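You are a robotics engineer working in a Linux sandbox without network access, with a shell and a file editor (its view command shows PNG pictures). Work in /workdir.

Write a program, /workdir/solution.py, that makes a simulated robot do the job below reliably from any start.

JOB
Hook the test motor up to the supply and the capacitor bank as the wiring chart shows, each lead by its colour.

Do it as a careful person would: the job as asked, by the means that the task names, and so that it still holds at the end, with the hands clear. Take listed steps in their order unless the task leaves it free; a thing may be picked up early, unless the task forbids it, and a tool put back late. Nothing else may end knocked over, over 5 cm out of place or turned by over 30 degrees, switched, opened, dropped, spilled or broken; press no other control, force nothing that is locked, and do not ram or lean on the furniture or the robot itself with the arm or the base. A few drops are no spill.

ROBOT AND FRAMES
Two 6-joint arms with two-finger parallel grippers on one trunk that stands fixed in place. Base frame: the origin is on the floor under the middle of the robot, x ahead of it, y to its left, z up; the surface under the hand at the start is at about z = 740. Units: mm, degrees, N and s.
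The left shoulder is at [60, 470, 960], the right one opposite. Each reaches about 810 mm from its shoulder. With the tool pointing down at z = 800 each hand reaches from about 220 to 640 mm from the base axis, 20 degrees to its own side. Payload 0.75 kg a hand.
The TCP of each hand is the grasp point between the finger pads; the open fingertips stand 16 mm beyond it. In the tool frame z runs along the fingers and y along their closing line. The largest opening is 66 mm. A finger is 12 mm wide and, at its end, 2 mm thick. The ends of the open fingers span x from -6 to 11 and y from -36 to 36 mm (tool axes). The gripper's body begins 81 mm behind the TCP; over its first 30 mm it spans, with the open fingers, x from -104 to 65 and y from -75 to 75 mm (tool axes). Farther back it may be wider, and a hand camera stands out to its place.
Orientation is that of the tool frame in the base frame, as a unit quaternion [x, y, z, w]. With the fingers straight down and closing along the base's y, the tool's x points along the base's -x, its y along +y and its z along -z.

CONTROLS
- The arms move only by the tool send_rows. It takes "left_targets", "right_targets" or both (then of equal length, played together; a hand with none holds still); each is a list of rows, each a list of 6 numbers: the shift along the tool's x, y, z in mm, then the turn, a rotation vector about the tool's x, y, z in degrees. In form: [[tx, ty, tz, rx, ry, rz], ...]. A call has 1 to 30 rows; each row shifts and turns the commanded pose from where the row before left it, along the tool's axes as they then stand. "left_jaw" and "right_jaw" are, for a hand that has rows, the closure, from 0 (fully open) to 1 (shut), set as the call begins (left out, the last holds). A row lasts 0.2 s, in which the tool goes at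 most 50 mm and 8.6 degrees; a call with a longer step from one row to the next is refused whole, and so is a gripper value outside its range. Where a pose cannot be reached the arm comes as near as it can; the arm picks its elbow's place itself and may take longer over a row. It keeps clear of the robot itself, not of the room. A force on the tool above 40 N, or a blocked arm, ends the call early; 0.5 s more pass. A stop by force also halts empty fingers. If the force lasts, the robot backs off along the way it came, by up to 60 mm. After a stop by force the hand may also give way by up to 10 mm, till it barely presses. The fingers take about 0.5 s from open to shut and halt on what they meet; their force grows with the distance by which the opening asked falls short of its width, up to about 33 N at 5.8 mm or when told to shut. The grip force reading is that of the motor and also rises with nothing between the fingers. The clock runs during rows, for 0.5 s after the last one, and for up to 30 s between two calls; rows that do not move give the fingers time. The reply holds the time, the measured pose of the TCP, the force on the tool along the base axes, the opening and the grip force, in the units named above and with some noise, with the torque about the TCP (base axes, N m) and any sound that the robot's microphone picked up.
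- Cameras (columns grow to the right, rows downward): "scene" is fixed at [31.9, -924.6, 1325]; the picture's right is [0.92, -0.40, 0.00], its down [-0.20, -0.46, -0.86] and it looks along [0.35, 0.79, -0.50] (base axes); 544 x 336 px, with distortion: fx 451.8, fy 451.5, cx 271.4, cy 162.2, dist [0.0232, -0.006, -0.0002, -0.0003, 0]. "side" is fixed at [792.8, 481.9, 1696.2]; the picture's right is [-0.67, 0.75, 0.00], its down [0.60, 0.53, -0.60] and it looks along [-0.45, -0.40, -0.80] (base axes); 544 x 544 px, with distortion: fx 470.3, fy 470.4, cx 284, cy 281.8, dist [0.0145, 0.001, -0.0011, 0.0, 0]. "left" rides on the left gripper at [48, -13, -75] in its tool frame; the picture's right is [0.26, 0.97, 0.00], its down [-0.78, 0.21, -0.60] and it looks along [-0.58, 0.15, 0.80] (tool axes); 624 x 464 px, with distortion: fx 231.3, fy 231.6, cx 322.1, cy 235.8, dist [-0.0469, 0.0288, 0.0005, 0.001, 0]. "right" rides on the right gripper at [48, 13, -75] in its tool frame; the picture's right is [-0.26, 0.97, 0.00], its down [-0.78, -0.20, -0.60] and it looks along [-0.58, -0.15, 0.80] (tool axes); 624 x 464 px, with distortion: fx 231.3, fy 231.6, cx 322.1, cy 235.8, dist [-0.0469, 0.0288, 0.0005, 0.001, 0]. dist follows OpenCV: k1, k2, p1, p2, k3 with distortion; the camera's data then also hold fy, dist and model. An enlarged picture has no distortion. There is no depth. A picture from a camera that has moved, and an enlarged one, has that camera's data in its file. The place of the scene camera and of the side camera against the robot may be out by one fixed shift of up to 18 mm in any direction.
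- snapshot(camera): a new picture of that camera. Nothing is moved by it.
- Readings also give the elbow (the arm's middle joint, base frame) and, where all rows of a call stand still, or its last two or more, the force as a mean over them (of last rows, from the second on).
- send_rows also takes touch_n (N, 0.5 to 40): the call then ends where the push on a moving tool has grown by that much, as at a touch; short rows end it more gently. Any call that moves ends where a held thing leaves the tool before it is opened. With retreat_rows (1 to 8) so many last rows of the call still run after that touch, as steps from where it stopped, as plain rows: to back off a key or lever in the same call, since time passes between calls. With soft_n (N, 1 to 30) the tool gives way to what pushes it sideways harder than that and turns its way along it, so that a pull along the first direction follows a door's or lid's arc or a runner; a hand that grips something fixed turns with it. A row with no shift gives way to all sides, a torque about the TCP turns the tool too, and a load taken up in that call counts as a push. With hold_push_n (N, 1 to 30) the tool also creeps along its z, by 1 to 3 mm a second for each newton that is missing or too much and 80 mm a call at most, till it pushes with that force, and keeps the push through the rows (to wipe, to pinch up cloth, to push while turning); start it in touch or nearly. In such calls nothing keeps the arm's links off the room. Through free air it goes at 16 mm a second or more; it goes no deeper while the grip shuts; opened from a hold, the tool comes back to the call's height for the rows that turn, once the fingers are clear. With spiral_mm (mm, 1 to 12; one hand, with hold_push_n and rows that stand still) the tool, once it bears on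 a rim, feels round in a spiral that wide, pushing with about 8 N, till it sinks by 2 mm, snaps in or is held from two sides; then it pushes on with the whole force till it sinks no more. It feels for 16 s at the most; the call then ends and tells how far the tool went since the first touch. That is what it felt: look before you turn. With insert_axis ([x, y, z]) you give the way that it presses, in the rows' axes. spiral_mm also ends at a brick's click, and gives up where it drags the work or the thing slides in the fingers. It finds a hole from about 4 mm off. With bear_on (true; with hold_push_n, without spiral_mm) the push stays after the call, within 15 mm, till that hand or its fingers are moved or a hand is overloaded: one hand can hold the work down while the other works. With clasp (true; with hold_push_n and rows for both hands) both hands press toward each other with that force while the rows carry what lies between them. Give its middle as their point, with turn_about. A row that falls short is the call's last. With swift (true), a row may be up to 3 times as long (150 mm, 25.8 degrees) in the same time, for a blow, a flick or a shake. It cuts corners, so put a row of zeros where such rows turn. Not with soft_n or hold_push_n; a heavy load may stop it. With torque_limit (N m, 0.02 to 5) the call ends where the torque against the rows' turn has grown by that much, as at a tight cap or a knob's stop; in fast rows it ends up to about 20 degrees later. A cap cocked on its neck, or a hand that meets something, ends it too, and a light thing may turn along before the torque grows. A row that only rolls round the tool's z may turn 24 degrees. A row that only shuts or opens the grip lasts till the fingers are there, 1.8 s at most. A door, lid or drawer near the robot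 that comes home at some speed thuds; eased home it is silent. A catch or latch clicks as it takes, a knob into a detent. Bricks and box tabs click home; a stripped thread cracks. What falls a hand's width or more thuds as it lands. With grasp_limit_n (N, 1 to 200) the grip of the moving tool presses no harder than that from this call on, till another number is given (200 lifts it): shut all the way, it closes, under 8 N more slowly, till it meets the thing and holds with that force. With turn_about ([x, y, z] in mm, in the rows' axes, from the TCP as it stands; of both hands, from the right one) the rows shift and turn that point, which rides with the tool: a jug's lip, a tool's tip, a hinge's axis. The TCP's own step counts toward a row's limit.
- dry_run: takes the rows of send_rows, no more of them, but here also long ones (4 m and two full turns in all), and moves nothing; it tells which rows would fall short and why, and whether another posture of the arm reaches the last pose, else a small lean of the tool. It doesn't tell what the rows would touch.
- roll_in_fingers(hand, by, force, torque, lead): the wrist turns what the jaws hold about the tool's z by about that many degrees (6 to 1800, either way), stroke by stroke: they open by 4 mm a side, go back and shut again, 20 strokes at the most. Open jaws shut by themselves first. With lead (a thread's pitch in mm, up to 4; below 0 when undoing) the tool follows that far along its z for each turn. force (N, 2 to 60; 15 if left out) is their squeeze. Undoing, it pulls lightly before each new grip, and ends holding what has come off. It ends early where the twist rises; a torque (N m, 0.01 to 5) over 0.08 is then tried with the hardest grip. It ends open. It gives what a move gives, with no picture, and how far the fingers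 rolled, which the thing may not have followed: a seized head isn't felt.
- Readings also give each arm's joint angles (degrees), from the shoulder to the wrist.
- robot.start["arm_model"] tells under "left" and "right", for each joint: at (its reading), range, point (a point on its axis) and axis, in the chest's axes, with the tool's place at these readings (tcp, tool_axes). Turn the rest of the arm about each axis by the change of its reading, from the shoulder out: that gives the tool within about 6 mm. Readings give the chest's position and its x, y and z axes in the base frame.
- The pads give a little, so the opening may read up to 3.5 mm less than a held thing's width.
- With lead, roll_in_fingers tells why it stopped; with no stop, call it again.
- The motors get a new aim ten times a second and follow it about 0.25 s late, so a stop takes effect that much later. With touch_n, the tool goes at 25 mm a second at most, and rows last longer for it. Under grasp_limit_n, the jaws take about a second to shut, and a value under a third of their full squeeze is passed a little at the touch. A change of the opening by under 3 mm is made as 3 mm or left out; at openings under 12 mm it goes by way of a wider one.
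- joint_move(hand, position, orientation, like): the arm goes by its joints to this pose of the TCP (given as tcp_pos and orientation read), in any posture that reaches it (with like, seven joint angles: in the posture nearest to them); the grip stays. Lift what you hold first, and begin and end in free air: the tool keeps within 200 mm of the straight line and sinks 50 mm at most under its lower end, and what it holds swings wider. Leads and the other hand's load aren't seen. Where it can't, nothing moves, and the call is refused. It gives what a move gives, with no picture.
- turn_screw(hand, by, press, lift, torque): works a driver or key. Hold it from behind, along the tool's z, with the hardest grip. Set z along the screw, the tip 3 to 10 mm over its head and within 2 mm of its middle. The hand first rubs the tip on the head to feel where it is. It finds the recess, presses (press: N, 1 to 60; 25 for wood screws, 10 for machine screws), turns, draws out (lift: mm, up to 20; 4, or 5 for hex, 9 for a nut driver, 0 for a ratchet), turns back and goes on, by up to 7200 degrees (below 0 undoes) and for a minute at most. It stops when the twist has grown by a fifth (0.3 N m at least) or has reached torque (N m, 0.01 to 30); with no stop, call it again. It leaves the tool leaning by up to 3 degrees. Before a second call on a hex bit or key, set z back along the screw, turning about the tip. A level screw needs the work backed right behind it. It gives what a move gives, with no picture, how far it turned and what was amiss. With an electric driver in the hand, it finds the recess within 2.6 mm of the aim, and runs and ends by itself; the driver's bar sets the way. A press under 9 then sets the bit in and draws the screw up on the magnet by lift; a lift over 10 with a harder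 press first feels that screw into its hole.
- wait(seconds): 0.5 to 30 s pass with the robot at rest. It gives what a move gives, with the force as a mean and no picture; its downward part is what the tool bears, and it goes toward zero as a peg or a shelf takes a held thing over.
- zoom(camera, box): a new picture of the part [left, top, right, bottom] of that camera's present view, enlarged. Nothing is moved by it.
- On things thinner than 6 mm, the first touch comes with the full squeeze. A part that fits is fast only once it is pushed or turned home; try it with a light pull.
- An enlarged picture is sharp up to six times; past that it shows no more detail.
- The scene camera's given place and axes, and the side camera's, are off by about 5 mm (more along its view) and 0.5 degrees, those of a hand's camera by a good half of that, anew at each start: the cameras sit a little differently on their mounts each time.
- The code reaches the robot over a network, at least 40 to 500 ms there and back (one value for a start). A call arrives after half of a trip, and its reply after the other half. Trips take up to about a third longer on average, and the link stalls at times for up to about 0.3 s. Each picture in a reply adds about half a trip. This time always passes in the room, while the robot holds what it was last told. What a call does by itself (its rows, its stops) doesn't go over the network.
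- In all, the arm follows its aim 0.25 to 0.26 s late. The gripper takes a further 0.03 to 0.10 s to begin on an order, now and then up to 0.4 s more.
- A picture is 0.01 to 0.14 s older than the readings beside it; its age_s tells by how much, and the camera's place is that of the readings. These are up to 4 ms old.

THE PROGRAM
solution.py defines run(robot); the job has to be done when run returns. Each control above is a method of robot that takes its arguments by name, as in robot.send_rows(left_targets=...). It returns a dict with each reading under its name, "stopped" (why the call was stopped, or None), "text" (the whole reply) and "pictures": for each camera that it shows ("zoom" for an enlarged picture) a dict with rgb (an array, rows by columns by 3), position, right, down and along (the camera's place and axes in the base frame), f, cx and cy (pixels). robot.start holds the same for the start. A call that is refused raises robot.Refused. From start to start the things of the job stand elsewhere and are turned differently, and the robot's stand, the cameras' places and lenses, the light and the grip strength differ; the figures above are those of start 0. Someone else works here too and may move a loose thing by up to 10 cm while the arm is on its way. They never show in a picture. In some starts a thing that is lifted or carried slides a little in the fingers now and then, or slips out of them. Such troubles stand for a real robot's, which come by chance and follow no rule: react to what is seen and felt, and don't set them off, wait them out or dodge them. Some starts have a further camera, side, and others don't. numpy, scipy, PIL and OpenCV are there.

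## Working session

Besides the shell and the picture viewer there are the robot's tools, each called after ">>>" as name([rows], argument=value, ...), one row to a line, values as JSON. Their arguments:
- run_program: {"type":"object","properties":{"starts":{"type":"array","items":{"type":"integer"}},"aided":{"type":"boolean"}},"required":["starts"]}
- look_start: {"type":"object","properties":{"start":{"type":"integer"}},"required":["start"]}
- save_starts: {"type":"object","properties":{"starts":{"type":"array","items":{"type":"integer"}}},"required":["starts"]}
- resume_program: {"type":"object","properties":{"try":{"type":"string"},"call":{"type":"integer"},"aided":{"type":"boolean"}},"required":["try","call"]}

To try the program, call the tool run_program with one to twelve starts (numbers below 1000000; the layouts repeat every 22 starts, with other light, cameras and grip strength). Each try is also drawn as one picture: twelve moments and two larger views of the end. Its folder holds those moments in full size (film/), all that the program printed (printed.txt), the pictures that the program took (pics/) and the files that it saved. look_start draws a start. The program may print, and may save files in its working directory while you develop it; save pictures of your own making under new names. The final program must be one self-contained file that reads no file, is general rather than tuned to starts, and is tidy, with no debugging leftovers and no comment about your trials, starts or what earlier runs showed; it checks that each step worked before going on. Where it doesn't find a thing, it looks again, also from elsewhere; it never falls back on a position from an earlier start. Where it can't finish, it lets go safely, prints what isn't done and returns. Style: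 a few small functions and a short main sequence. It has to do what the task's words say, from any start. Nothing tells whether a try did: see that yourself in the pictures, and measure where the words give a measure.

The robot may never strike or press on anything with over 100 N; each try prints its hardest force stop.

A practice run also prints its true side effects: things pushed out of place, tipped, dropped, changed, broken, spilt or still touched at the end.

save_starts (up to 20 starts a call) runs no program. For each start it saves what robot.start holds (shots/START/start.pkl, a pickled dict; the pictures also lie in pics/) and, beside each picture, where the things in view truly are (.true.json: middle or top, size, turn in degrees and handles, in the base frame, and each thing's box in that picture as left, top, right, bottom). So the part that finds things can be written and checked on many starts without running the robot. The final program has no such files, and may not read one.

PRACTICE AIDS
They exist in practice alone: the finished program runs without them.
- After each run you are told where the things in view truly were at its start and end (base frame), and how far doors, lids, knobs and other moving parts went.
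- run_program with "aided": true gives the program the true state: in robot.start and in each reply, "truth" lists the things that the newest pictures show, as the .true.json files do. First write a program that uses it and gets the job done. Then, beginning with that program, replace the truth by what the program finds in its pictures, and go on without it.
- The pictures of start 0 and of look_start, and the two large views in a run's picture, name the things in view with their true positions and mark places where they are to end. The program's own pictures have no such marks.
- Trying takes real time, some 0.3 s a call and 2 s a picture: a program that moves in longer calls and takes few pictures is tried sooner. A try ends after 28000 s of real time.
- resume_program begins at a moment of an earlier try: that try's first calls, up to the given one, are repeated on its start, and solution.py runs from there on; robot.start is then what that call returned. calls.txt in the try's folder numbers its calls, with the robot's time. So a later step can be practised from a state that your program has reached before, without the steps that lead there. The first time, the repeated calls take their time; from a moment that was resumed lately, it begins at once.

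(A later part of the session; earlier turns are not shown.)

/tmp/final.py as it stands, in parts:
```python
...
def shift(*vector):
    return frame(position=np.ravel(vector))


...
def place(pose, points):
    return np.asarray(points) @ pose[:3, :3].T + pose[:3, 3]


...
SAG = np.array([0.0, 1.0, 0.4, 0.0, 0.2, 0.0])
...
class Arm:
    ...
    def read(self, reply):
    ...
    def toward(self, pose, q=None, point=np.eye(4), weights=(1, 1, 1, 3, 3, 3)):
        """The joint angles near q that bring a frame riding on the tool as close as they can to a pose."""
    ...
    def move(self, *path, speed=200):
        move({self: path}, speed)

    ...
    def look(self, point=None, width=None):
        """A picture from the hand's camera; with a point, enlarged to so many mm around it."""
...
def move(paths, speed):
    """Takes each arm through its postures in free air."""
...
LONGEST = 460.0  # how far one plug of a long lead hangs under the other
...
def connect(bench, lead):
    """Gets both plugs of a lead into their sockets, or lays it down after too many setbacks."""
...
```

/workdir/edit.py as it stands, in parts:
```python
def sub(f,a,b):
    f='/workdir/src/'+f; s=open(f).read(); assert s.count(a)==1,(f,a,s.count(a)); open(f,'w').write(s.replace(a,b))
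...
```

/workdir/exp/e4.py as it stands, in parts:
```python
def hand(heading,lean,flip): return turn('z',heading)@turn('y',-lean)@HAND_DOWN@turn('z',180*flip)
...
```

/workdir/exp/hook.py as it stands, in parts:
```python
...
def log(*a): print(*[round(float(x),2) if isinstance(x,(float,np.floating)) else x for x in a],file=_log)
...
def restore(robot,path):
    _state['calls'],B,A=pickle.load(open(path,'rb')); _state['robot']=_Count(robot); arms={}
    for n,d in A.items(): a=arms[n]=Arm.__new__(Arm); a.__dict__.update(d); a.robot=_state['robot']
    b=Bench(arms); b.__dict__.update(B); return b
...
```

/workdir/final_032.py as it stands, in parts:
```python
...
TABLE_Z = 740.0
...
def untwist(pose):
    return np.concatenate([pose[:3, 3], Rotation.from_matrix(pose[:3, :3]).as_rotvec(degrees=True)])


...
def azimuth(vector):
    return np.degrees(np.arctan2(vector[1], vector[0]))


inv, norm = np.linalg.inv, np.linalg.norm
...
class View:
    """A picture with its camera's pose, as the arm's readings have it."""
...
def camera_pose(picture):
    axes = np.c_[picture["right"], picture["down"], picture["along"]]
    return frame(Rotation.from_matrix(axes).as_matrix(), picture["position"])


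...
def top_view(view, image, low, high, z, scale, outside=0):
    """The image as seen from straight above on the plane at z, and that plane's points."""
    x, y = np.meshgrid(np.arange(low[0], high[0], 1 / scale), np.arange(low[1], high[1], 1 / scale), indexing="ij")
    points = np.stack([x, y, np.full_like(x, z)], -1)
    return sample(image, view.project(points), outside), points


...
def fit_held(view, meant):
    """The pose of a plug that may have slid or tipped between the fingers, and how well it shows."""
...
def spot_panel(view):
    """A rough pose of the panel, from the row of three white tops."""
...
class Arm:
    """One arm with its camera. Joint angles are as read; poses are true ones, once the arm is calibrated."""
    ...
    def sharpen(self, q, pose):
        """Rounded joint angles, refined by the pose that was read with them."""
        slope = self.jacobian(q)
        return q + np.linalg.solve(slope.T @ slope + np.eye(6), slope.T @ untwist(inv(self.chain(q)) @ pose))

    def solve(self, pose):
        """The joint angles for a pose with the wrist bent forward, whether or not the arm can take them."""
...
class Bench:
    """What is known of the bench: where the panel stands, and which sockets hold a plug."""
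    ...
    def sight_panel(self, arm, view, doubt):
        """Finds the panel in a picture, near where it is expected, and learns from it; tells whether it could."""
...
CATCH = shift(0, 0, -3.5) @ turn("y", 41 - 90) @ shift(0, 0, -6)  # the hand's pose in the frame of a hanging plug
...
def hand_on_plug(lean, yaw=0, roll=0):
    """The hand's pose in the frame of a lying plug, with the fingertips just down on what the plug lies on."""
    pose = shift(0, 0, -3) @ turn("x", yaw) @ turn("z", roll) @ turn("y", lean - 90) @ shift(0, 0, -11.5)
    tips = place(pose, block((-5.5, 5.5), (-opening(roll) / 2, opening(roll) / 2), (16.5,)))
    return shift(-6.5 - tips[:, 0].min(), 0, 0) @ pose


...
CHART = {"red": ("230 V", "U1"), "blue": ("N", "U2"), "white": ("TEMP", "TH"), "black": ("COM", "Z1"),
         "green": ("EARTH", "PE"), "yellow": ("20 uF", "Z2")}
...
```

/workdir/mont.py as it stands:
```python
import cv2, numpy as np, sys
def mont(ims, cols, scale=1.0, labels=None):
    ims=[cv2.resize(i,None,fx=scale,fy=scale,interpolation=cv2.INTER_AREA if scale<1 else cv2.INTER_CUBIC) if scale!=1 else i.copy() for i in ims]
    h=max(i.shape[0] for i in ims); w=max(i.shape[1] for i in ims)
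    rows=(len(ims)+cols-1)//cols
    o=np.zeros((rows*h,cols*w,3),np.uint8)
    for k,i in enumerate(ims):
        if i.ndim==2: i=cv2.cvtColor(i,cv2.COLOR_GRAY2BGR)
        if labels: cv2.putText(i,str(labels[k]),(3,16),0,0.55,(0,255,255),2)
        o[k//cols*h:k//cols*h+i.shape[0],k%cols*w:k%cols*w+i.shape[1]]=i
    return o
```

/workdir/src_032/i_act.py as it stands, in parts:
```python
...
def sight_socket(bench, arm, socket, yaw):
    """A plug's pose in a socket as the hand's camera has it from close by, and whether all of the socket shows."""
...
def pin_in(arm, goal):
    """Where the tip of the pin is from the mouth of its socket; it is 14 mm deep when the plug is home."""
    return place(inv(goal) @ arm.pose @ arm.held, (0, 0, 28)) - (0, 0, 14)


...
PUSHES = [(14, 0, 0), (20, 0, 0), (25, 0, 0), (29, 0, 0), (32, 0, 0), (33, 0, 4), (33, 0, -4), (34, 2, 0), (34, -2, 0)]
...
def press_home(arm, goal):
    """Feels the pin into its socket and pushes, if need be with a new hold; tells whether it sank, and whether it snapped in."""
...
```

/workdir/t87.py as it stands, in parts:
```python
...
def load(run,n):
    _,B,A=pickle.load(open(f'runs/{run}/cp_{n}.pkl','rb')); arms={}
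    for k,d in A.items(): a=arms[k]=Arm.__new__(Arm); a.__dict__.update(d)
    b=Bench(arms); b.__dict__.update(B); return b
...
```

```bash
cd /workdir && cat exp/hook.py; grep -n "log(" src/i_act.py | head -60; for d in runs/031_*; do echo $d $(grep -c "afresh" $d/log.txt); done; sed -n 62,82p runs/031_start176/log.txt | cut -c1-250
```

```text
# ---- dev hooks
import pickle,sys,os,time
np.set_printoptions(precision=1,suppress=True,linewidth=200)
_log=open('log.txt','w',buffering=1); _views=[]; _state={'calls':0,'bench':None,'robot':None}
def log(*a): print(*[round(float(x),2) if isinstance(x,(float,np.floating)) else x for x in a],file=_log)
_look=Arm.look
def _look2(self,*a,**k):
    v=_look(self,*a,**k); os.makedirs('views',exist_ok=True); v.n=len(_views); b=_state['bench']; f=sys._getframe(1)
    pic=dict(v.picture); pic['rgb']=cv2.imencode('.png',pic['rgb'])[1]
    pickle.dump(dict(pic=pic,camera=v.camera,hand=v.hand,gap=v.gap,tint=v.tint,arm=self.name,q=self.joints,cmd=self.command,mount=self.mount,clock=self.reply['clock'],args=a,
        truth=_state.get('truth'),held=self.held,meant=self.meant,panel=b and b.panel,filled=b and dict(b.filled),caller=f.f_code.co_name,loc={k:x for k,x in f.f_locals.items() if isinstance(x,(str,np.ndarray,int,float))}),open('views/%03d.pkl'%v.n,'wb')); _views.append(1)
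    return v
Arm.look=_look2
class _Count:
    def __init__(s,r): s.r=r; s.start=r.start; s.Refused=r.Refused
    def __getattr__(s,n):
        f=getattr(s.r,n)
        def g(**k):
            _state['calls']+=1; r=f(**k)
            if 'truth' in r: _state['truth']=r['truth']
            if r.get('stopped'): log('  !! stopped',n,r['stopped'].split('):')[-1][:60],sys._getframe(3).f_code.co_name)
            for l in r.get('text','').splitlines():
                if not l.startswith(('left','right','chest','clock','scene','side','zoom','force stops','stopped','heard')) and 'stops so far' not in l and l.strip() and n not in('snapshot','zoom'): log('  ..',l[:200])
            return r
        return g
_ainit=Arm.__init__
def _ainit2(self,robot,name):
    if _state['robot'] is None: _state['robot']=_Count(robot)
    _ainit(self,_state['robot'],name)
Arm.__init__=_ainit2
_binit=Bench.__init__
def _binit2(self,*a): _binit(self,*a); _state['bench']=self
Bench.__init__=_binit2
def checkpoint(tag):
    b=_state['bench']; r=_state['robot'].wait(seconds=0.5); log('CHECKPOINT',tag,'call',_state['calls'],'clock',r['clock'],'view',len(_views))
    pickle.dump((_state['calls'],{k:v for k,v in b.__dict__.items() if k not in('arms','sightings')},{n:{k:v for k,v in a.__dict__.items() if k!='robot'} for n,a in b.arms.items()}),open('cp_%d.pkl'%_state['calls'],'wb'))
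def restore(robot,path):
    _state['calls'],B,A=pickle.load(open(path,'rb')); _state['robot']=_Count(robot); arms={}
    for n,d in A.items(): a=arms[n]=Arm.__new__(Arm); a.__dict__.update(d); a.robot=_state['robot']
    b=Bench(arms); b.__dict__.update(B); return b
def overview(tag=''):
    r=_state['robot']; b=_state['bench']; cam='side' if 'side' in r.start.get('pictures',{}) or 'side' in _state.get('cams',()) else 'scene'
    p=r.start['pictures'].get(cam)
    if p is None: return
    v=View(p); c=v.project(place(b.panel,(0,0,0))); h=v.pixels_per_mm(b.panel[:3,3])*330
    im=r.zoom(camera=cam,box=[int(max(c[0]-h,0)),int(max(c[1]-h*.85,0)),int(min(c[0]+h,v.size[0])),int(min(c[1]+h*.75,v.size[1]))])['pictures']['zoom']['rgb']
    os.makedirs('over',exist_ok=True); cv2.imwrite('over/%04d_%s.jpg'%(_state['calls'],tag.replace(' ','')),im[...,::-1])
def side_view(tag):
    r=_state['robot']; cam='side' if 'side' in r.start.get('pictures',{}) or 'side' in _state.get('cams',()) else 'scene'
    os.makedirs('over',exist_ok=True); im=r.snapshot(camera=cam)['pictures'][cam]['rgb']; cv2.imwrite('over/%04d_%s.jpg'%(_state['calls'],tag),im[...,::-1])
def auto_restore(robot):
    import glob
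    for f in sorted(glob.glob('/workdir/runs/*/log.txt'))[::-1]:
        for l in open(f):
            w=l.split()
            if l.startswith('CHECKPOINT') and abs(float(w[-3])-robot.start["clock"])<0.8:
                p=os.path.dirname(f)+'/cp_%s.pkl'%w[-5]
                if not os.path.exists(p): continue
                A=pickle.load(open(p,'rb'))[2]
                if norm(A['left']['read_pose'][:3,3]-robot.start['left_tcp_pos'])>5: continue
                b=restore(robot,p); log('restored',p); _state['cams']=('side',) if os.path.exists(os.path.dirname(f)+'/pics/000_side.png') else ()
                return b,next(x for x in b.leads if x.colour==w[1])
10:    log('  down', untwist(inv(pose) @ arm.pose), (arm.pose - pose)[2, 3], arm.force)
17:    log('  gap', arm.gap)
33:    log('  held', view.n, untwist(inv(view.hand @ arm.meant) @ pose), quality, arm.gap)
65:        log('  hover', views[0].n, None if seen is None else untwist(inv(way.plug) @ seen))
71:        log('  narrow', (arm.pose - plug @ grip)[2, 3])
159:    log('  catch', heading, untwist(inv(hanging(arm, plug[:3, 3], heading)) @ plug)[3:], untwist(inv(plug) @ seen)[3:], untwist(inv(plug @ CATCH) @ arm.pose), arm.joints)
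197:    log('  hang', lead.hang, caught - meeting)
234:    log('  carry', socket, arm.joints, q, yaw, _)
257:    log('  aim', view.n, (goal - seated(bench, socket, yaw))[:3, 3], untwist(inv(bench.panel) @ panel)[3:], (shares > 0.6).sum(), shares[list(SOCKETS).index(socket)])
267:        log('   sweep', pin_in(arm, goal), arm.force)
303:    log('  upstream', goal[:3, :3].T @ upstream[:3, 3])
316:    log('  over', pin_in(arm, goal), arm.reply['clock'])
320:    log('  felt', pin_in(arm, goal), arm.force, arm.reply['clock'], arm.heard)
337:        log('  press', force, pin_in(arm, goal), arm.force, arm.heard)
345:    log('  unload', pin_in(arm, goal), arm.force, arm.heard)
352:    log('  afresh')
382:        log('  pull', force, pin_in(arm, goal), arm.force, arm.gap, arm.heard)
412:            log(' seated', socket, home)
429:    log('  gap', arm.gap)
runs/031_start176 5
runs/031_start177 2
runs/031_start180 1
runs/031_start181 1
runs/031_start182 4
runs/031_start184 2
runs/031_start185 1
runs/031_start187 0
runs/031_start189 2
runs/031_start191 1
runs/031_start195 3
runs/031_start197 2
  aim 43 [1.3 0.8 0.3] [ 0.5 -0.   0.3] 8 1.0
  held 44 [ 0.9 -0.7  0.8 -0.3  0.2  0.3] 0.73 11.8
  aim 45 [1.2 0.5 0.2] [0.5 0.1 0.3] 8 1.0
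  upstream [0.6 0.7 0. ]
  over [-0.9 -0.2 -2.1] 297.7
  !! stopped send_rows  it sank and bears again, or is held from two sides; the com plug_in
  .. the left tool went since the first touch: [-4.1, 5.4, -7.2]
  felt [0.8 0.1 6.9] [ 0.2 -0.9  7.4] 313.1 
  press 14 [ 0.9 -0.   7.1] [-0.1 -0.6  7.7] 
  press 20 [ 1.  -0.4  8.4] [ 1.8 -0.8 18.6] 
  press 25 [ 1.1 -0.2  9.3] [-0.6  3.8 24.1] 
  press 29 [ 1.1 -0.4 10.2] [ 0.1 -3.3 29.4] 
  unload [0.6 0.  9.7] [ 0.8 -2.1 -0.3] 
  afresh 8.97
  gap 12.0
  press 14 [ 1.1  0.5 16.6] [ 1.9 -2.4  7.6] 
  press 20 [ 1.1  0.4 18.5] [-0.1  6.9 18.4] 
  press 25 [ 1.4  0.6 18.8] [-0.7 -0.7 26.1] 
  press 29 [ 1.4  0.5 18.9] [ 0.3 -1.4 28.1] 
  press 32 [ 1.5  0.3 19. ] [ 0.2  1.8 33.2] 
  press 33 [ 2.2  0.7 18.9] [-2.   7.4 33. ] 
```

```bash
cd /workdir && cat edit.py && sed -n 395,420p src/i_act.py && cat runs/032_start215/pics/002_*.json | head -c 900; ls runs/032_start215/pics | grep png | sort -n | head -26 | tr '\n' ' '; ls shots | tr '\n' ' '; grep -n "checkpoint\|overview\|side_view" src/*.py
```

```text
def sub(f,a,b):
    f='/workdir/src/'+f; s=open(f).read(); assert s.count(a)==1,(f,a,s.count(a)); open(f,'w').write(s.replace(a,b))
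def cut(f,a,b,new):
    f='/workdir/src/'+f; s=open(f).read(); i=s.index(a); j=s.index(b,i) if b else len(s); open(f,'w').write(s[:i]+new+s[j:])
        with suppress(Stop):
            arm.move(slack, tipped, arm.displaced(tipped, (0, -roll * 1.6 * arm.side, 0)), speed=60)
        side_view('unhooked')
    send_home(bench, arm)


def plug_in(bench, arm, lead, socket):
    """Seats the plug that an arm holds, and takes the hand away."""
    yaw, sunk = carry_over(bench, arm, lead, socket), False
    for attempt, (offset, sliding) in enumerate(AIMS):
        goal, seen = aim_at(bench, arm, lead, socket, yaw, offset, sliding, stalled=sunk)
        if attempt and not seen:
            break
        sunk, home = press_home(arm, goal)
        if home or arm.held is None or not draw_out(arm, goal):
            bench.filled[socket] = yaw
            bench.unsure |= set() if home else {socket}
            log(' seated', socket, home)
            return withdraw(bench, arm)
    arm.firm = False
    raise Setback("the plug does not go in")


def unplug(bench, arm, socket):
    """Draws a plug out of its socket again."""
    yaw = bench.filled[socket]
{"position": [230.7, 526.5, 1118.1], "right": [-0.2565, 0.9665, 0.0095], "down": [0.7735, 0.1994, 0.6015], "along": [0.5795, 0.1616, -0.7988], "f": 231.3, "cx": 322.1, "cy": 235.8, "fy": 231.6, "dist": [-0.0469, 0.0288, 0.0005, 0.001, 0], "model": "radial", "age_s": 0.116}000_left.png 000_right.png 000_scene.png 000_side.png 002_left.png 005_right.png 007_left.png 010_left.png 012_left.png 015_left.png 017_left.png 021_left.png 024_left.png 027_left.png 030_left.png 034_right.png 038_right.png 040_right.png 045_right.png 047_right.png 050_right.png 055_left.png 056_zoom.png 057_zoom.png 058_zoom.png 059_zoom.png 0 1 10 11 12 13 14 15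 16 17 18 19 2 20 21 22 23 24 25 3 4 44 45 5 6 7 8 9 src/i_act.py:90:    side_view('rolled')
src/i_act.py:112:    side_view('lifted')
src/i_act.py:114:    side_view('circled')
src/i_act.py:174:    side_view('changed')
src/i_act.py:203:    side_view('aside')
src/i_act.py:241:        side_view('trailed')
src/i_act.py:246:    side_view('carried')
src/i_act.py:389:    side_view('released')
src/i_act.py:397:        side_view('unhooked')
src/j_main.py:79:        checkpoint(lead.colour)
src/j_main.py:85:            overview('setback')
src/j_main.py:90:    overview(lead.colour)
```

>>> save_starts(starts=[215])

```text
shots/215: start.pkl, pics/000_scene.true.json, pics/000_right.true.json, pics/000_left.true.json, pics/000_side.true.json
```

```bash
cd /workdir && cat > rec215.py <<'E'
import pickle,json,glob,sys,cv2,numpy as np
from types import SimpleNamespace
import final_032 as S
from final_032 import *
np.set_printoptions(precision=1,suppress=True,linewidth=200)
D='runs/032_start215/pics/'
start=pickle.load(open('shots/215/start.pkl','rb'))
robot=SimpleNamespace(start=start)
bench=Bench({n:Arm(robot,n) for n in('left','right')})
def view(name,arm,gap=66):
    p=json.load(open(D+name+'.json')); p['rgb']=cv2.imread(D+name+'.png')[...,::-1].copy()
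    pose=camera_pose(p)@inv(arm.given_mount); e=arm.errors.copy(); arm.errors=np.zeros(12); arm.joints=arm.sharpen(arm.solve(pose),pose); arm.errors=e; arm.gap=gap
    return View(p,arm.pose@arm.mount,arm.pose,gap,arm.tint)
L,R=bench.arms.values()
for n,arm in(('002_left',L),('005_right',R)):
    v=view(n,arm); g=top_view(v,v.tones,(280,560*arm.side-260),(420,560*arm.side+260),TABLE_Z,.2)[0]; arm.tint=np.median(g.reshape(-1,3),axis=0)
bench.panel=spot_panel(view('007_left',L))
for arm,ns in((L,'010 012 015 017 021 024 027 030'),(R,'034 038 040 045 047 050')):
    seen=0
    for n in ns.split():
        ok=bench.sight_panel(arm,view(n+'_'+arm.name,arm),3 if seen<3 else 1); seen+=ok; print(n,ok,bench.panel[:3,3])
print(L.errors,R.errors)
for n,arm,m in(('707_zoom',R,inv(CATCH)),('699_zoom',L,inv(hand_on_plug(35)))):
    v=view(n,arm,12); pose,q=fit_held(v,v.hand@m); arm.meant=m; arm.held=inv(v.hand)@pose; arm.firm=True; print(n,untwist(inv(m)@arm.held),q)
v=view('708_right',R,12); p=R.pose@R.held; print(p[:3,3],azimuth(-p[:,0]))
bench.filled={s:0 for c in('red','blue','black','white') for s in CHART[c]}
pickle.dump((640,{k:v for k,v in bench.__dict__.items() if k not in('arms','sightings')},{n:{k:v for k,v in a.__dict__.items() if k!='robot'} for n,a in bench.arms.items()}),open('cp215.pkl','wb'))
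E
python3 rec215.py
```

```text
010 True [505.1  43.4 788. ]
012 True [499.3  43.5 787.8]
015 True [498.7  43.3 787.9]
017 True [499.   42.7 787.9]
021 True [498.5  42.9 787.8]
024 True [498.6  42.9 787.6]
027 True [498.4  43.  787.6]
030 True [498.4  43.  787.5]
034 True [502.1  46.8 787.2]
038 True [502.1  46.8 787.4]
040 True [502.4  47.4 787.8]
045 True [502.6  47.6 788. ]
047 True [502.1  47.  788.2]
050 True [502.1  47.  788.3]
[-0.6 -0.1 -0.   2.3 -0.4 -3.   0.5 -0.4  0.3  0.1 -0.   0. ] [ 0.4 -0.1 -0.3 -1.9  1.1  1.7 -0.4  1.1 -1.8 -0.3 -0.1 -0. ]
707_zoom [-1.3  0.2 -2.7  0.6 -0.6  1.8] 0.7617388843414006
699_zoom [-0.9  0.4 -3.2  0.2  1.8  1.1] 0.7729723557074498
[461.1  49.2 827. ] 18.946427018143122
```

```bash
cd /workdir && python3 - <<'E'
from edit import *
sub('i_act.py','''def plug_in(bench, arm, lead, socket):''','''def seat_height(bench, arm, socket, yaw):
    goal, _ = sight_socket(bench, arm, socket, yaw)
    view = arm.look(place(goal, (0, 0, 4)), 64)
    pose, quality = fit_held(view, goal)
    eye, foot = place(inv(goal), [view.camera[:3, 3], place(pose, (6.5, 0, 12.5))])
    height = 12.5 - (eye + (foot - eye) * (6.5 - eye[0]) / (foot - eye)[0])[2]
    log('  HEIGHT', socket, view.n, height, quality, untwist(inv(goal) @ pose))
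    return height


def plug_in(bench, arm, lead, socket):''')
sub('i_act.py','''        sunk, home = press_home(arm, goal)
''','''        sunk, home = press_home(arm, goal)
        if home and arm.held is not None:
            seat_height(bench, arm, socket, yaw)
''')
E
cat > exp/r215.py <<'E'

_run=run
def run(robot):
    if robot.start['clock']<5: return _run(robot)
    bench=restore(robot,'/workdir/cp215.pkl')
    for arm in bench.arms.values():
        arm.read(robot.start); arm.command=arm.joints-SAG
    leads={c:SimpleNamespace(colour=c,hang=LONGEST,last_seen=None,missed_from=None,setbacks=0,hand_overs=0) for c in CHART}
    bench.leads=list(leads.values())
    connect(bench,leads['green'])
E
./mk.sh exp/r215.py
```

```text
(no output)
```

>>> resume_program(try="032_start215", call=640)

```text
start 215: the program ran to its end; ended at 1592 s after 66 calls; force stops 2, the hardest at 50 N; side effects: none; picture: runs/034_start215/film.png
truly, at the start (base frame, mm): red test lead middle [607.0, 376.0, 743.0]; red test plug middle [737.0, 372.0, 746.0], turned -95.0 degrees; red test plug middle [733.0, 328.0, 746.0], turned -95.0 degrees; blue test lead middle [540.0, 444.0, 743.0]; blue test plug middle [646.0, 519.0, 746.0], turned -57.0 degrees; blue test plug middle [671.0, 481.0, 746.0], turned -57.0 degrees; green test lead middle [379.0, 341.0, 743.0]; green test plug middle [508.0, 377.0, 746.0], turned -84.0 degrees; green test plug middle [513.0, 332.0, 746.0], turned -84.0 degrees; white test lead middle [355.0, -201.0, 744.0]; white test plug middle [489.0, -197.0, 746.0], turned -98.0 degrees; white test plug middle [483.0, -242.0, 747.0], turned -98.0 degrees; black test lead middle [584.0, -386.0, 743.0]; black test plug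 middle [708.0, -331.0, 746.0], turned -97.0 degrees; black test plug middle [703.0, -376.0, 746.0], turned -97.0 degrees; yellow test lead middle [469.0, -284.0, 743.0]
truly, at the end (base frame, mm): red test lead middle [561.0, 152.0, 812.0]; red test plug middle [501.0, 215.0, 803.0], turned 90.0 degrees; red test plug middle [501.0, 92.0, 795.0], turned 20.0 degrees; blue test lead middle [577.0, 98.0, 860.0]; blue test plug middle [501.0, 50.0, 795.0], turned 30.0 degrees; blue test plug middle [501.0, 173.0, 803.0], turned 76.0 degrees; green test lead middle [537.0, 102.0, 869.0]; green test plug middle [461.0, 50.0, 798.0], turned 9.0 degrees; green test plug middle [461.0, 173.0, 803.0], turned 94.0 degrees; white test lead middle [536.0, 161.0, 860.0]; white test plug middle [461.0, 215.0, 803.0], turned -180.0 degrees; white test plug middle [461.0, 92.0, 795.0], turned 50.0 degrees; black test lead middle [474.0, 37.0, 834.0]; black test plug middle [501.0, 8.0, 795.0], turned 87.0 degrees; black test plug middle [501.0, -73.0, 803.0], turned 127.0 degrees; yellow test lead middle [470.0, -282.0, 743.0]
```

```bash
cd /workdir && cut -c1-160 runs/034_start215/log.txt; python3 - <<'E'
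import glob,cv2,re
from mont import mont
fs=sorted(glob.glob('runs/034_start215/pics/*.png'),key=lambda f:int(f.split('/')[-1].split('_')[0]))
print([f.split('/')[-1] for f in fs])
import pickle
V=[pickle.load(open(f,'rb')) for f in sorted(glob.glob('runs/034_start215/views/*.pkl'))]
ims=[]
for k,v in enumerate(V):
    if v['caller']=='seat_height': ims+=[cv2.imdecode(V[j]['pic']['rgb'],1)[...,::-1].copy() for j in (k-1,k)]
cv2.imwrite('v/a.png',mont(ims,2))
E
```

```text
CHECKPOINT green call 641 clock 1457.9 view 0
  carry PE [ 60.3  40.5  74.5 -58.5  31.5  83.9] [ 62.3  55.6  62.9 -56.1  42.   87.6] 10 -1.18
  held 0 [-1.4  0.3 -2.7  0.4  0.2 -0.1] 0.79 12.0
  aim 1 [-0.7  0.1 -0.5] [-0.1 -0.2  0.1] 7 1.0
  held 2 [-1.3  0.3 -2.8  0.6 -0.7 -0. ] 0.79 12.0
  aim 3 [-0.4 -0.  -0.5] [-0.1 -0.1  0.1] 6 1.0
  upstream [ 1.8 -1.7 -0. ]
  over [ 2.  -1.1 -3.5] 1467.8
  !! stopped send_rows  it sank and bears again, or is held from two sides; the com press_home
  .. the right tool went since the first touch: [0.4, 0.6, -5.5]
  felt [-1.2  0.5  8.5] [-2.6 -3.1  7.3] 1478.2 
  press 14 [-1.3  0.1  8.7] [2.7 2.3 8.6] 
  press 20 [-1.4 -0.1  9.4] [-1.1 -3.1 19. ] 
  press 25 [-1.  -0.4 11. ] [-0.9 -1.4 23.9] 
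  press 29 [-1.2 -0.5 11.6] [ 3.3  8.6 29.6] 
  unload [-0.5 -0.2 10.8] [0.6 1.8 0.2] 
  afresh
  gap 12.0
  press 14 [-0.6 -0.3  7.3] [ 0.4 -0.  15.3] 
  press 20 [-0.7 -0.3  8.2] [ 1.8  5.7 20.5] 
  press 25 [-0.7 -0.2  8.3] [-0.4 -5.6 22.2] 
  press 29 [-1.  -0.7  8.5] [-2.5 -2.4 31.6] 
  press 32 [-1.  -0.8  9. ] [ 2.6  6.2 31.8] 
  press 33 [ 2.7 -0.8 13.9] [-4.2 -8.  31.2] heard: snap
  unload [ 2.9 -0.  13.1] [-0.9 -6.1 -0.6] heard: snap
  aim 4 [-0.3 -0.1 -0.3] [-0.1 -0.2  0.1] 4 0.0
  HEIGHT PE 5 0.36 0.7 [ 4.2  0.5 -2.1 -0.6 -2.6  0.9]
 seated PE True
CHECKPOINT green call 678 clock 1529.8 view 6
  carry EARTH [ 28.8  12.4 112.7 -48.2  31.7  69.1] [  54.    33.4  114.  -101.9   44.   143.2] 0 0.0
  held 6 [-0.8  0.3 -3.2  0.4  2.5  1.2] 0.77 11.8
  aim 7 [-0.2  0.4 -0. ] [0.2 0.1 0.2] 3 1.0
  held 8 [-0.9  0.4 -3.2  0.5  2.6  0.8] 0.77 11.8
  aim 9 [0.3 0.4 0.1] [0.3 0.2 0.2] 3 1.0
  upstream [1.6 1.4 0. ]
  over [ 1.4  1.8 -2.8] 1554.5
  .. the left tool went since the first touch: [0.4, -0.2, -6.3]
  felt [ 0.2  0.2 10.1] [-1.5  1.7  8.2] 1572.5 
  press 14 [ 0.3  0.1 12.4] [ 6.5 -2.8  8.4] heard: snap
  press 20 [ 0.2 -0.  14. ] [-0.3 -0.6 21.2] heard: snap
  unload [ 0.6 -0.2 14. ] [ 1.2  1.1 -2.5] heard: snap
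  aim 10 [-0.4 -0.   0.2] [0.1 0.1 0.1] 2 0.0
  HEIGHT EARTH 11 -0.21 0.66 [ 0.1 -0.1  0.3 -0.3  1.4 -0.1]
 seated EARTH True
['704_scene.png', '706_zoom.png', '707_right.png', '709_zoom.png', '710_right.png', '733_right.png', '734_zoom.png', '737_scene.png', '743_scene.png', '745_scene.png', '747_zoom.png', '748_left.png', '750_zoom.png', '751_left.png', '762_left.png', '763_zoom.png', '766_scene.png']
```

View /workdir/v/a.png

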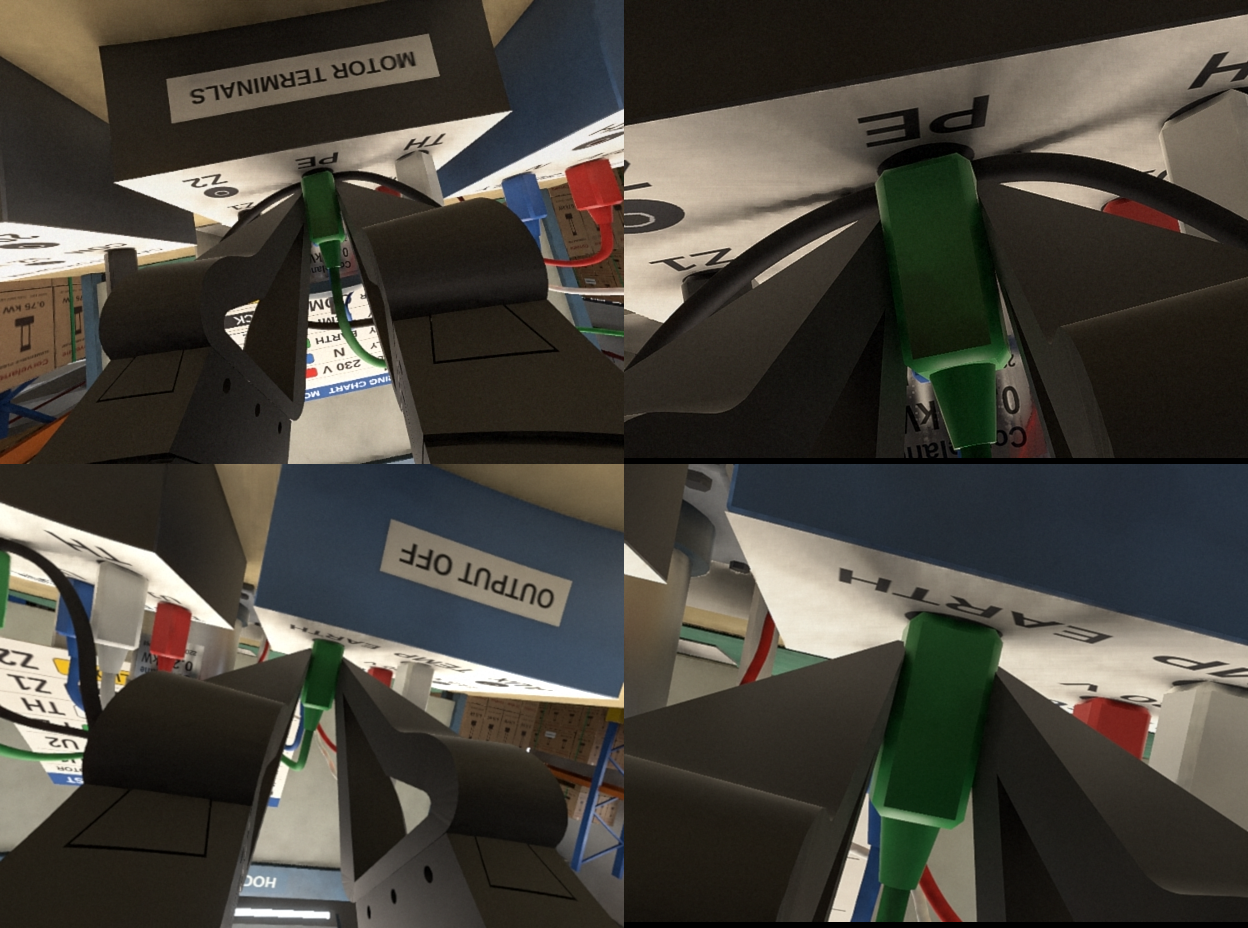

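```bash
cd /workdir && cat > t94.py <<'E'
import glob,re,collections
C=collections.Counter()
for f in sorted(glob.glob('runs/031_*/log.txt')):
    cur=None
    for l in open(f):
        w=l.split()
        if not w: continue
        if w[0]=='carry': sock=w[1]
        if w[0]=='felt':
            cur=dict(sock=sock,ev=['felt%s%s'%(re.search(r'\[(.*?)\]',l).group(1).split()[2],'*' if 'snap' in l else '')])
        elif cur is not None:
            if w[0]=='press': cur['ev'].append(w[1]+':'+re.search(r'\[(.*?)\]',l).group(1).split()[2]+('*' if 'snap' in l else ''))
            elif w[0]=='afresh': cur['ev'].append('AFRESH')
            elif w[0] in('seated','pull'):
                s=' '.join(cur['ev']); first=next((e.split(':')[0][:4] for e in cur['ev'] if e.endswith('*')),'none')
                C[('AFRESH' in s,first)]+=1
                if 'AFRESH' in s: print(f[14:17],cur['sock'],s,l.strip()[:30])
                cur=None
for k in sorted(C): print(k,C[k])
E
python3 t94.py
```

```text
176 Z1 felt6.9 14:7.1 20:8.4 25:9.3 29:10.2 AFRESH 14:16.6 20:18.5 25:18.8 29:18.9 32:19. 33:18.9 33:19.1 34:18.4 34:19.1 pull 6 [ 0.9  0.9 17.7] [ 1.2 
176 Z1 felt8. 14:8.4 20:9.5 25:10.7 29:10.8 AFRESH 14:9.1* 20:9.4* seated Z1 True
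176 COM felt9. 14:9.1 20:9.2 25:9.2 29:9.2 AFRESH 14:8.5 20:9.7 25:13.9* seated COM True
176 TH felt6.8* 14:6.8 20:6.8 25:6.8 29:6.8 AFRESH 14:10.9 20:11.5 25:15.6* seated TH True
176 EARTH felt9.3* 14:9.3 20:9.4 25:9.4 29:9.5 AFRESH seated EARTH True
177 COM felt6.7 14:6.8 20:7.6 25:7.7 29:7.8 AFRESH 14:10.2 20:16.2* seated COM True
177 TEMP felt5.2* 14:5.7 20:8.1 25:9. 29:9.5 AFRESH 14:10.7 20:14.7* seated TEMP True
180 Z2 felt7.2* 14:7.3 20:8.5 25:9.4 29:9.8 AFRESH 14:10.5 20:14.5* seated Z2 True
181 COM felt7.5 14:7.4 20:8.9 25:10.8 29:11.2 AFRESH 14:8.8 20:9.6* seated COM True
182 U1 felt8.6 14:8.6 20:8.9 25:9.3 29:9.8 AFRESH 14:13.6 20:17.4* seated U1 True
182 N felt7.7* 14:7.8 20:8.1 25:8.2 29:8.3 AFRESH 14:9.9 20:11.5 25:15.6* seated N True
182 TEMP felt13.5* 14:13.6 20:13.8 25:13.9 29:14. AFRESH 14:9.3 20:9.3 25:9.1 29:9.2 32:10.2 33:15.8 33:16.4 34:18.4 34:18.3 pull 6 [ 1.   0.4 17.5] [ 1.7 
182 20 felt8.* 14:7.9 20:7.9 25:7.9 29:8.4 AFRESH 14:10.1 20:14.4* seated 20 uF True
184 Z1 felt6.8* 14:6.9 20:7.9 25:8.4 29:9.6 AFRESH 14:15.6* 20:15.8* seated Z1 True
184 TH felt9.5* 14:9.5 20:9.6 25:9.7 29:10.2 AFRESH 14:6.9 20:11.3* seated TH True
185 COM felt7.1* 14:7.1 20:7.6 25:9. 29:9.2 AFRESH 14:10. 20:14.3* seated COM True
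189 230 felt8.7 14:8.9 20:10.4 25:11. 29:13.4 AFRESH 14:11.1* 20:11.6* seated 230 V True
189 TEMP felt7.7* 14:7.7 20:8.8 25:10.2 29:11. AFRESH 14:8. 20:13.* seated TEMP True
191 PE felt7.6* 14:7.6 20:8.8 25:9.1 29:10.1 AFRESH 14:10. 20:13.8* seated PE True
195 Z1 felt14.9* 14:15. 20:15.2 25:15.4 29:15.5 AFRESH 14:6.9 20:7. 25:6.9 29:7.1 32:8.3 33:8.7 33:17.4 34:18.9 34:18.6 pull 6 [ 1.5  0.6 17.8] [-1.1 
195 COM felt6.7 14:6.8 20:7.4 25:8. 29:8.5 AFRESH 14:10.6 20:15.3* seated COM True
195 N felt14.5* 14:14.6 20:14.8 25:15. 29:15.1 AFRESH 14:6.1 20:6.1 25:6.6 29:6.4 32:7.7 33:15.2 33:15.5 34:18.4 34:18.8 pull 6 [-0.   0.7 18.4] [-0.5 
197 PE felt6.* 14:6. 20:7.5 25:7.7 29:8.3 AFRESH 14:6.1 20:11.1* seated PE True
197 TEMP felt13.6* 14:13.6 20:14. 25:14. 29:14. AFRESH 14:8.8 20:8.8 25:8.8 29:9.1 32:9.1 33:14.6 33:15. 34:17.5 34:17.8 pull 6 [ 1.   0.1 18.1] [-0.1 
(False, '14') 1
(False, '20') 11
(False, '25') 5
(False, '29') 3
(False, 'felt') 135
(False, 'none') 4
(True, '14') 2
(True, '20') 4
(True, '25') 1
(True, 'felt') 16
(True, 'none') 1
```

```bash
cd /workdir && for f in runs/0{24,25,27,28,29,30,31}_*/log.txt; do awk -v f=$f '/ carry /{s=$2} /felt/{d=0;e=""} /  press /{e=e" "$2; if(!d && /snap/){d=1; if($2>=29) print f,s,e}} /afresh/{e=e" A"}' $f; done; grep -c "  felt" runs/0{24,25,27,28,29,30,31}_*/log.txt | awk -F: '{s+=$2} END{print s}'; sed -n 258,306p src/i_act.py; sed -n 322,372p src/i_act.py
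```

```text
runs/024_start69/log.txt TEMP  14 20 25 29 32 33
runs/024_start70/log.txt Z1  14 20 25 29 32
runs/024_start70/log.txt TEMP  14 20 25 29
runs/028_start117/log.txt EARTH  14 20 25 29
runs/028_start120/log.txt 20  14 20 25 29 32
runs/028_start122/log.txt TEMP  14 20 25 29 32 33
runs/028_start126/log.txt TEMP  14 20 25 29 32 33
runs/028_start127/log.txt Z1  14 20 25 29
runs/029_start139/log.txt EARTH  14 20 25 29 32 33
runs/030_start145/log.txt U1  14 20 25 29
runs/030_start150/log.txt U1  14 20 25 29 32 33 33
runs/030_start152/log.txt COM  14 20 25 29
runs/031_start177/log.txt Z1  14 20 25 29
runs/031_start177/log.txt U1  14 20 25 29
runs/031_start180/log.txt 230  14 20 25 29
runs/031_start182/log.txt PE  14 20 25 29
runs/031_start184/log.txt 20  14 20 25 29
runs/031_start185/log.txt 230  14 20 25 29
runs/031_start185/log.txt EARTH  14 20 25 29
runs/031_start197/log.txt Z1  14 20 25 29
runs/031_start197/log.txt COM  14 20 25 29
517
    return goal, shares[list(SOCKETS).index(socket)] > 0.93


def sweep(arm, goal, height):
    """Stirs round a socket with the pin, to push away a cord that lies across it."""
    tip, mouth = arm.held @ shift(0, 0, 28), goal @ shift(0, 0, 14 - height)
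    arm.settle(mouth, tip, speed=30, tries=2)
    for point in (*ring(14, 0, 8)[2:], *ring(14, 0, 8)[:3], (0, 8, -12)):
        arm.move(arm.toward(mouth @ shift(point), point=tip), speed=40)
        log('   sweep', pin_in(arm, goal), arm.force)


def look_over(bench, arm, socket, yaw, goal, height):
    """Has the pin at a height over its socket and looks at both; tells if the plug showed, and all that sight_socket does."""
    arm.settle(goal @ shift(0, 0, 14 - height), arm.held @ shift(0, 0, 28), within=height / 5, tries=3)
    seen = measure_held(arm)
    if not arm.firm:
        raise Setback("the plug does not sit well between the fingers")
    return seen, *sight_socket(bench, arm, socket, yaw)


# For each attempt, how far the pin stands off toward the camera (mm), and the push (N) whose sliding is allowed for.
AIMS = [(0.4, 2.5), (-1.4, 1), (2.2, 3.5), (0.4, 0)]


def aim_at(bench, arm, lead, socket, yaw, offset, sliding, stalled):
    """Brings the pin just over its socket, cleared of cords; gives the plug's pose when home, and whether the plug showed.

    After a push that has stalled, the ground round the socket is swept even if it looks free.
    """
    look = partial(look_over, bench, arm, socket, yaw)
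    seen, goal, free = look(seated(bench, socket, yaw), 24)
    if stalled:
        sweep(arm, goal, 1)
        seen, goal, free = look(goal, 24)
    for rear, height in ((90, 1), (70, 0)):
        if not free and bench.other(arm).held is None:
            carry_over(bench, arm, lead, socket, rear)
            seen, goal, free = look(goal, 24)
        if not free:
            sweep(arm, goal, height)
            seen, goal, free = look(goal, 24)
    seen_close, goal, _ = look(goal, 9)
    tip = arm.held @ shift(0, 0, 28)
    upstream = shift(-sliding * arm.give(tip) * (1, 1, 0))
    log('  upstream', goal[:3, :3].T @ upstream[:3, 3])
    if arm.settle(upstream @ goal @ shift(offset, 0, 11), tip, within=1.0, speed=30, tries=5) > 7:
        raise Setback("the hand does not get to the socket")
    return goal, seen or seen_close
        return np.hypot(x, y) < 6
    return depth > 4 and np.hypot((x + 0.5) / 3, (y - 0.3) / 2.2) < 1


# The force (N) of each push, and how the hand is rocked about the pin for it (degrees about x and y).
PUSHES = [(14, 0, 0), (20, 0, 0), (25, 0, 0), (29, 0, 0), (32, 0, 0), (33, 0, 4), (33, 0, -4), (34, 2, 0), (34, -2, 0)]


def push(arm, goal, aim, pushes):
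    """Pushes a plug down its hole, turned like the aim and ever harder till it snaps in; tells whether it kept its line."""
    point, start = arm.held @ shift(0, 0, 22), pin_in(arm, goal)
    for force, *rocking in pushes:
        if force > 20 and "snap" in arm.heard:
            break
        arm.bear(-force * UP, aim @ twist((0, 0, 0, *rocking, 0)), point)
        log('  press', force, pin_in(arm, goal), arm.force, arm.heard)
        if norm((pin_in(arm, goal) - start)[:2]) > 4:
            with suppress(Setback):
                arm.move(arm.joints, arm.joints, speed=30)
            return False
    for force in (8, 2, 0):
        if arm.force[2] > force:
            arm.bear(-force * UP, aim, point)
    log('  unload', pin_in(arm, goal), arm.force, arm.heard)
    return True


def take_afresh(arm, goal):
    """Takes a new hold of a plug that stands part way in its socket; tells whether it could."""
    grip, before = inv(arm.meant), arm.joints
    log('  afresh')
    with suppress(Setback):
        arm.grip(24)
        if arm.settle(goal @ shift(0, 0, -5) @ grip, within=1.2, speed=40, tries=3) > 3:
            arm.settle(arm.forward(before), speed=40)
        return close_on(arm, grip)
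    return False


def press_home(arm, goal):
    """Feels the pin into its socket and pushes, if need be with a new hold; tells whether it sank, and whether it snapped in."""
    arm.heard, aim = "", arm.pose @ arm.held
    sunk = feel_in(arm, goal)
    if sunk and push(arm, goal, aim, PUSHES[:4]) and "snap" not in arm.heard and take_afresh(arm, goal):
        push(arm, goal, arm.pose @ arm.held, PUSHES)
    return sunk, arm.heard.rfind("snap") > arm.heard.rfind("pop")


def draw_out(arm, goal):
    """Pulls the held plug straight up, ever harder, and lifts it; tells whether its pin has left the socket."""
    aim = arm.pose @ arm.held
```

```bash
cd /workdir && rm -rf src && cp -r src_032 src && python3 - <<'E'
from edit import *
sub('i_act.py','''def look_over(bench, arm, socket, yaw, goal, height):''','''def sidle_up(arm, goal):
    """Comes down before a socket and nears it low, so that a cord in the air is pushed aside and not carried down."""
    for way, height in ((0, 50), (15, 50), (15, 3), (0, 3)):
        arm.move(arm.toward(goal @ shift(way, 0, 14 - height), point=arm.held @ shift(0, 0, 28)), speed=60)
        log('   sidle', pin_in(arm, goal), arm.force)


def look_over(bench, arm, socket, yaw, goal, height):''')
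sub('i_act.py','''    After a push that has stalled, the ground round the socket is swept even if it looks free.
''','''    A push that has stalled may have had a cord under the plug, even if the socket looks free.
''')
sub('i_act.py','''    seen_close, goal, _ = look(goal, 9)
''','''    if stalled:
        sidle_up(arm, goal)
    seen_close, goal, _ = look(goal, 9)
''')
sub('i_act.py','''PUSHES = [(14, 0, 0), (20, 0, 0), (25, 0, 0), (29, 0, 0), (32, 0, 0), (33, 0, 4), (33, 0, -4), (34, 2, 0), (34, -2, 0)]
''','''PUSHES = [(14, 0, 0), (20, 0, 0), (25, 0, 0), (29, 0, 0)]
HARD_PUSHES = [(32, 0, 0), (33, 0, 4), (33, 0, -4), (34, 2, 0), (34, -2, 0)]  # a last resort, as they can pinch a cord
''')
sub('i_act.py','def press_home(arm, goal):','def press_home(arm, goal, hard):')
sub('i_act.py','aim, PUSHES[:4])','aim, PUSHES)')
sub('i_act.py','arm.pose @ arm.held, PUSHES)','arm.pose @ arm.held, PUSHES + HARD_PUSHES if hard else PUSHES)')
sub('i_act.py','press_home(arm, goal)\n','press_home(arm, goal, hard=attempt > 1)\n')
E
./mk.sh exp/r215.py
```

```text
(no output)
```

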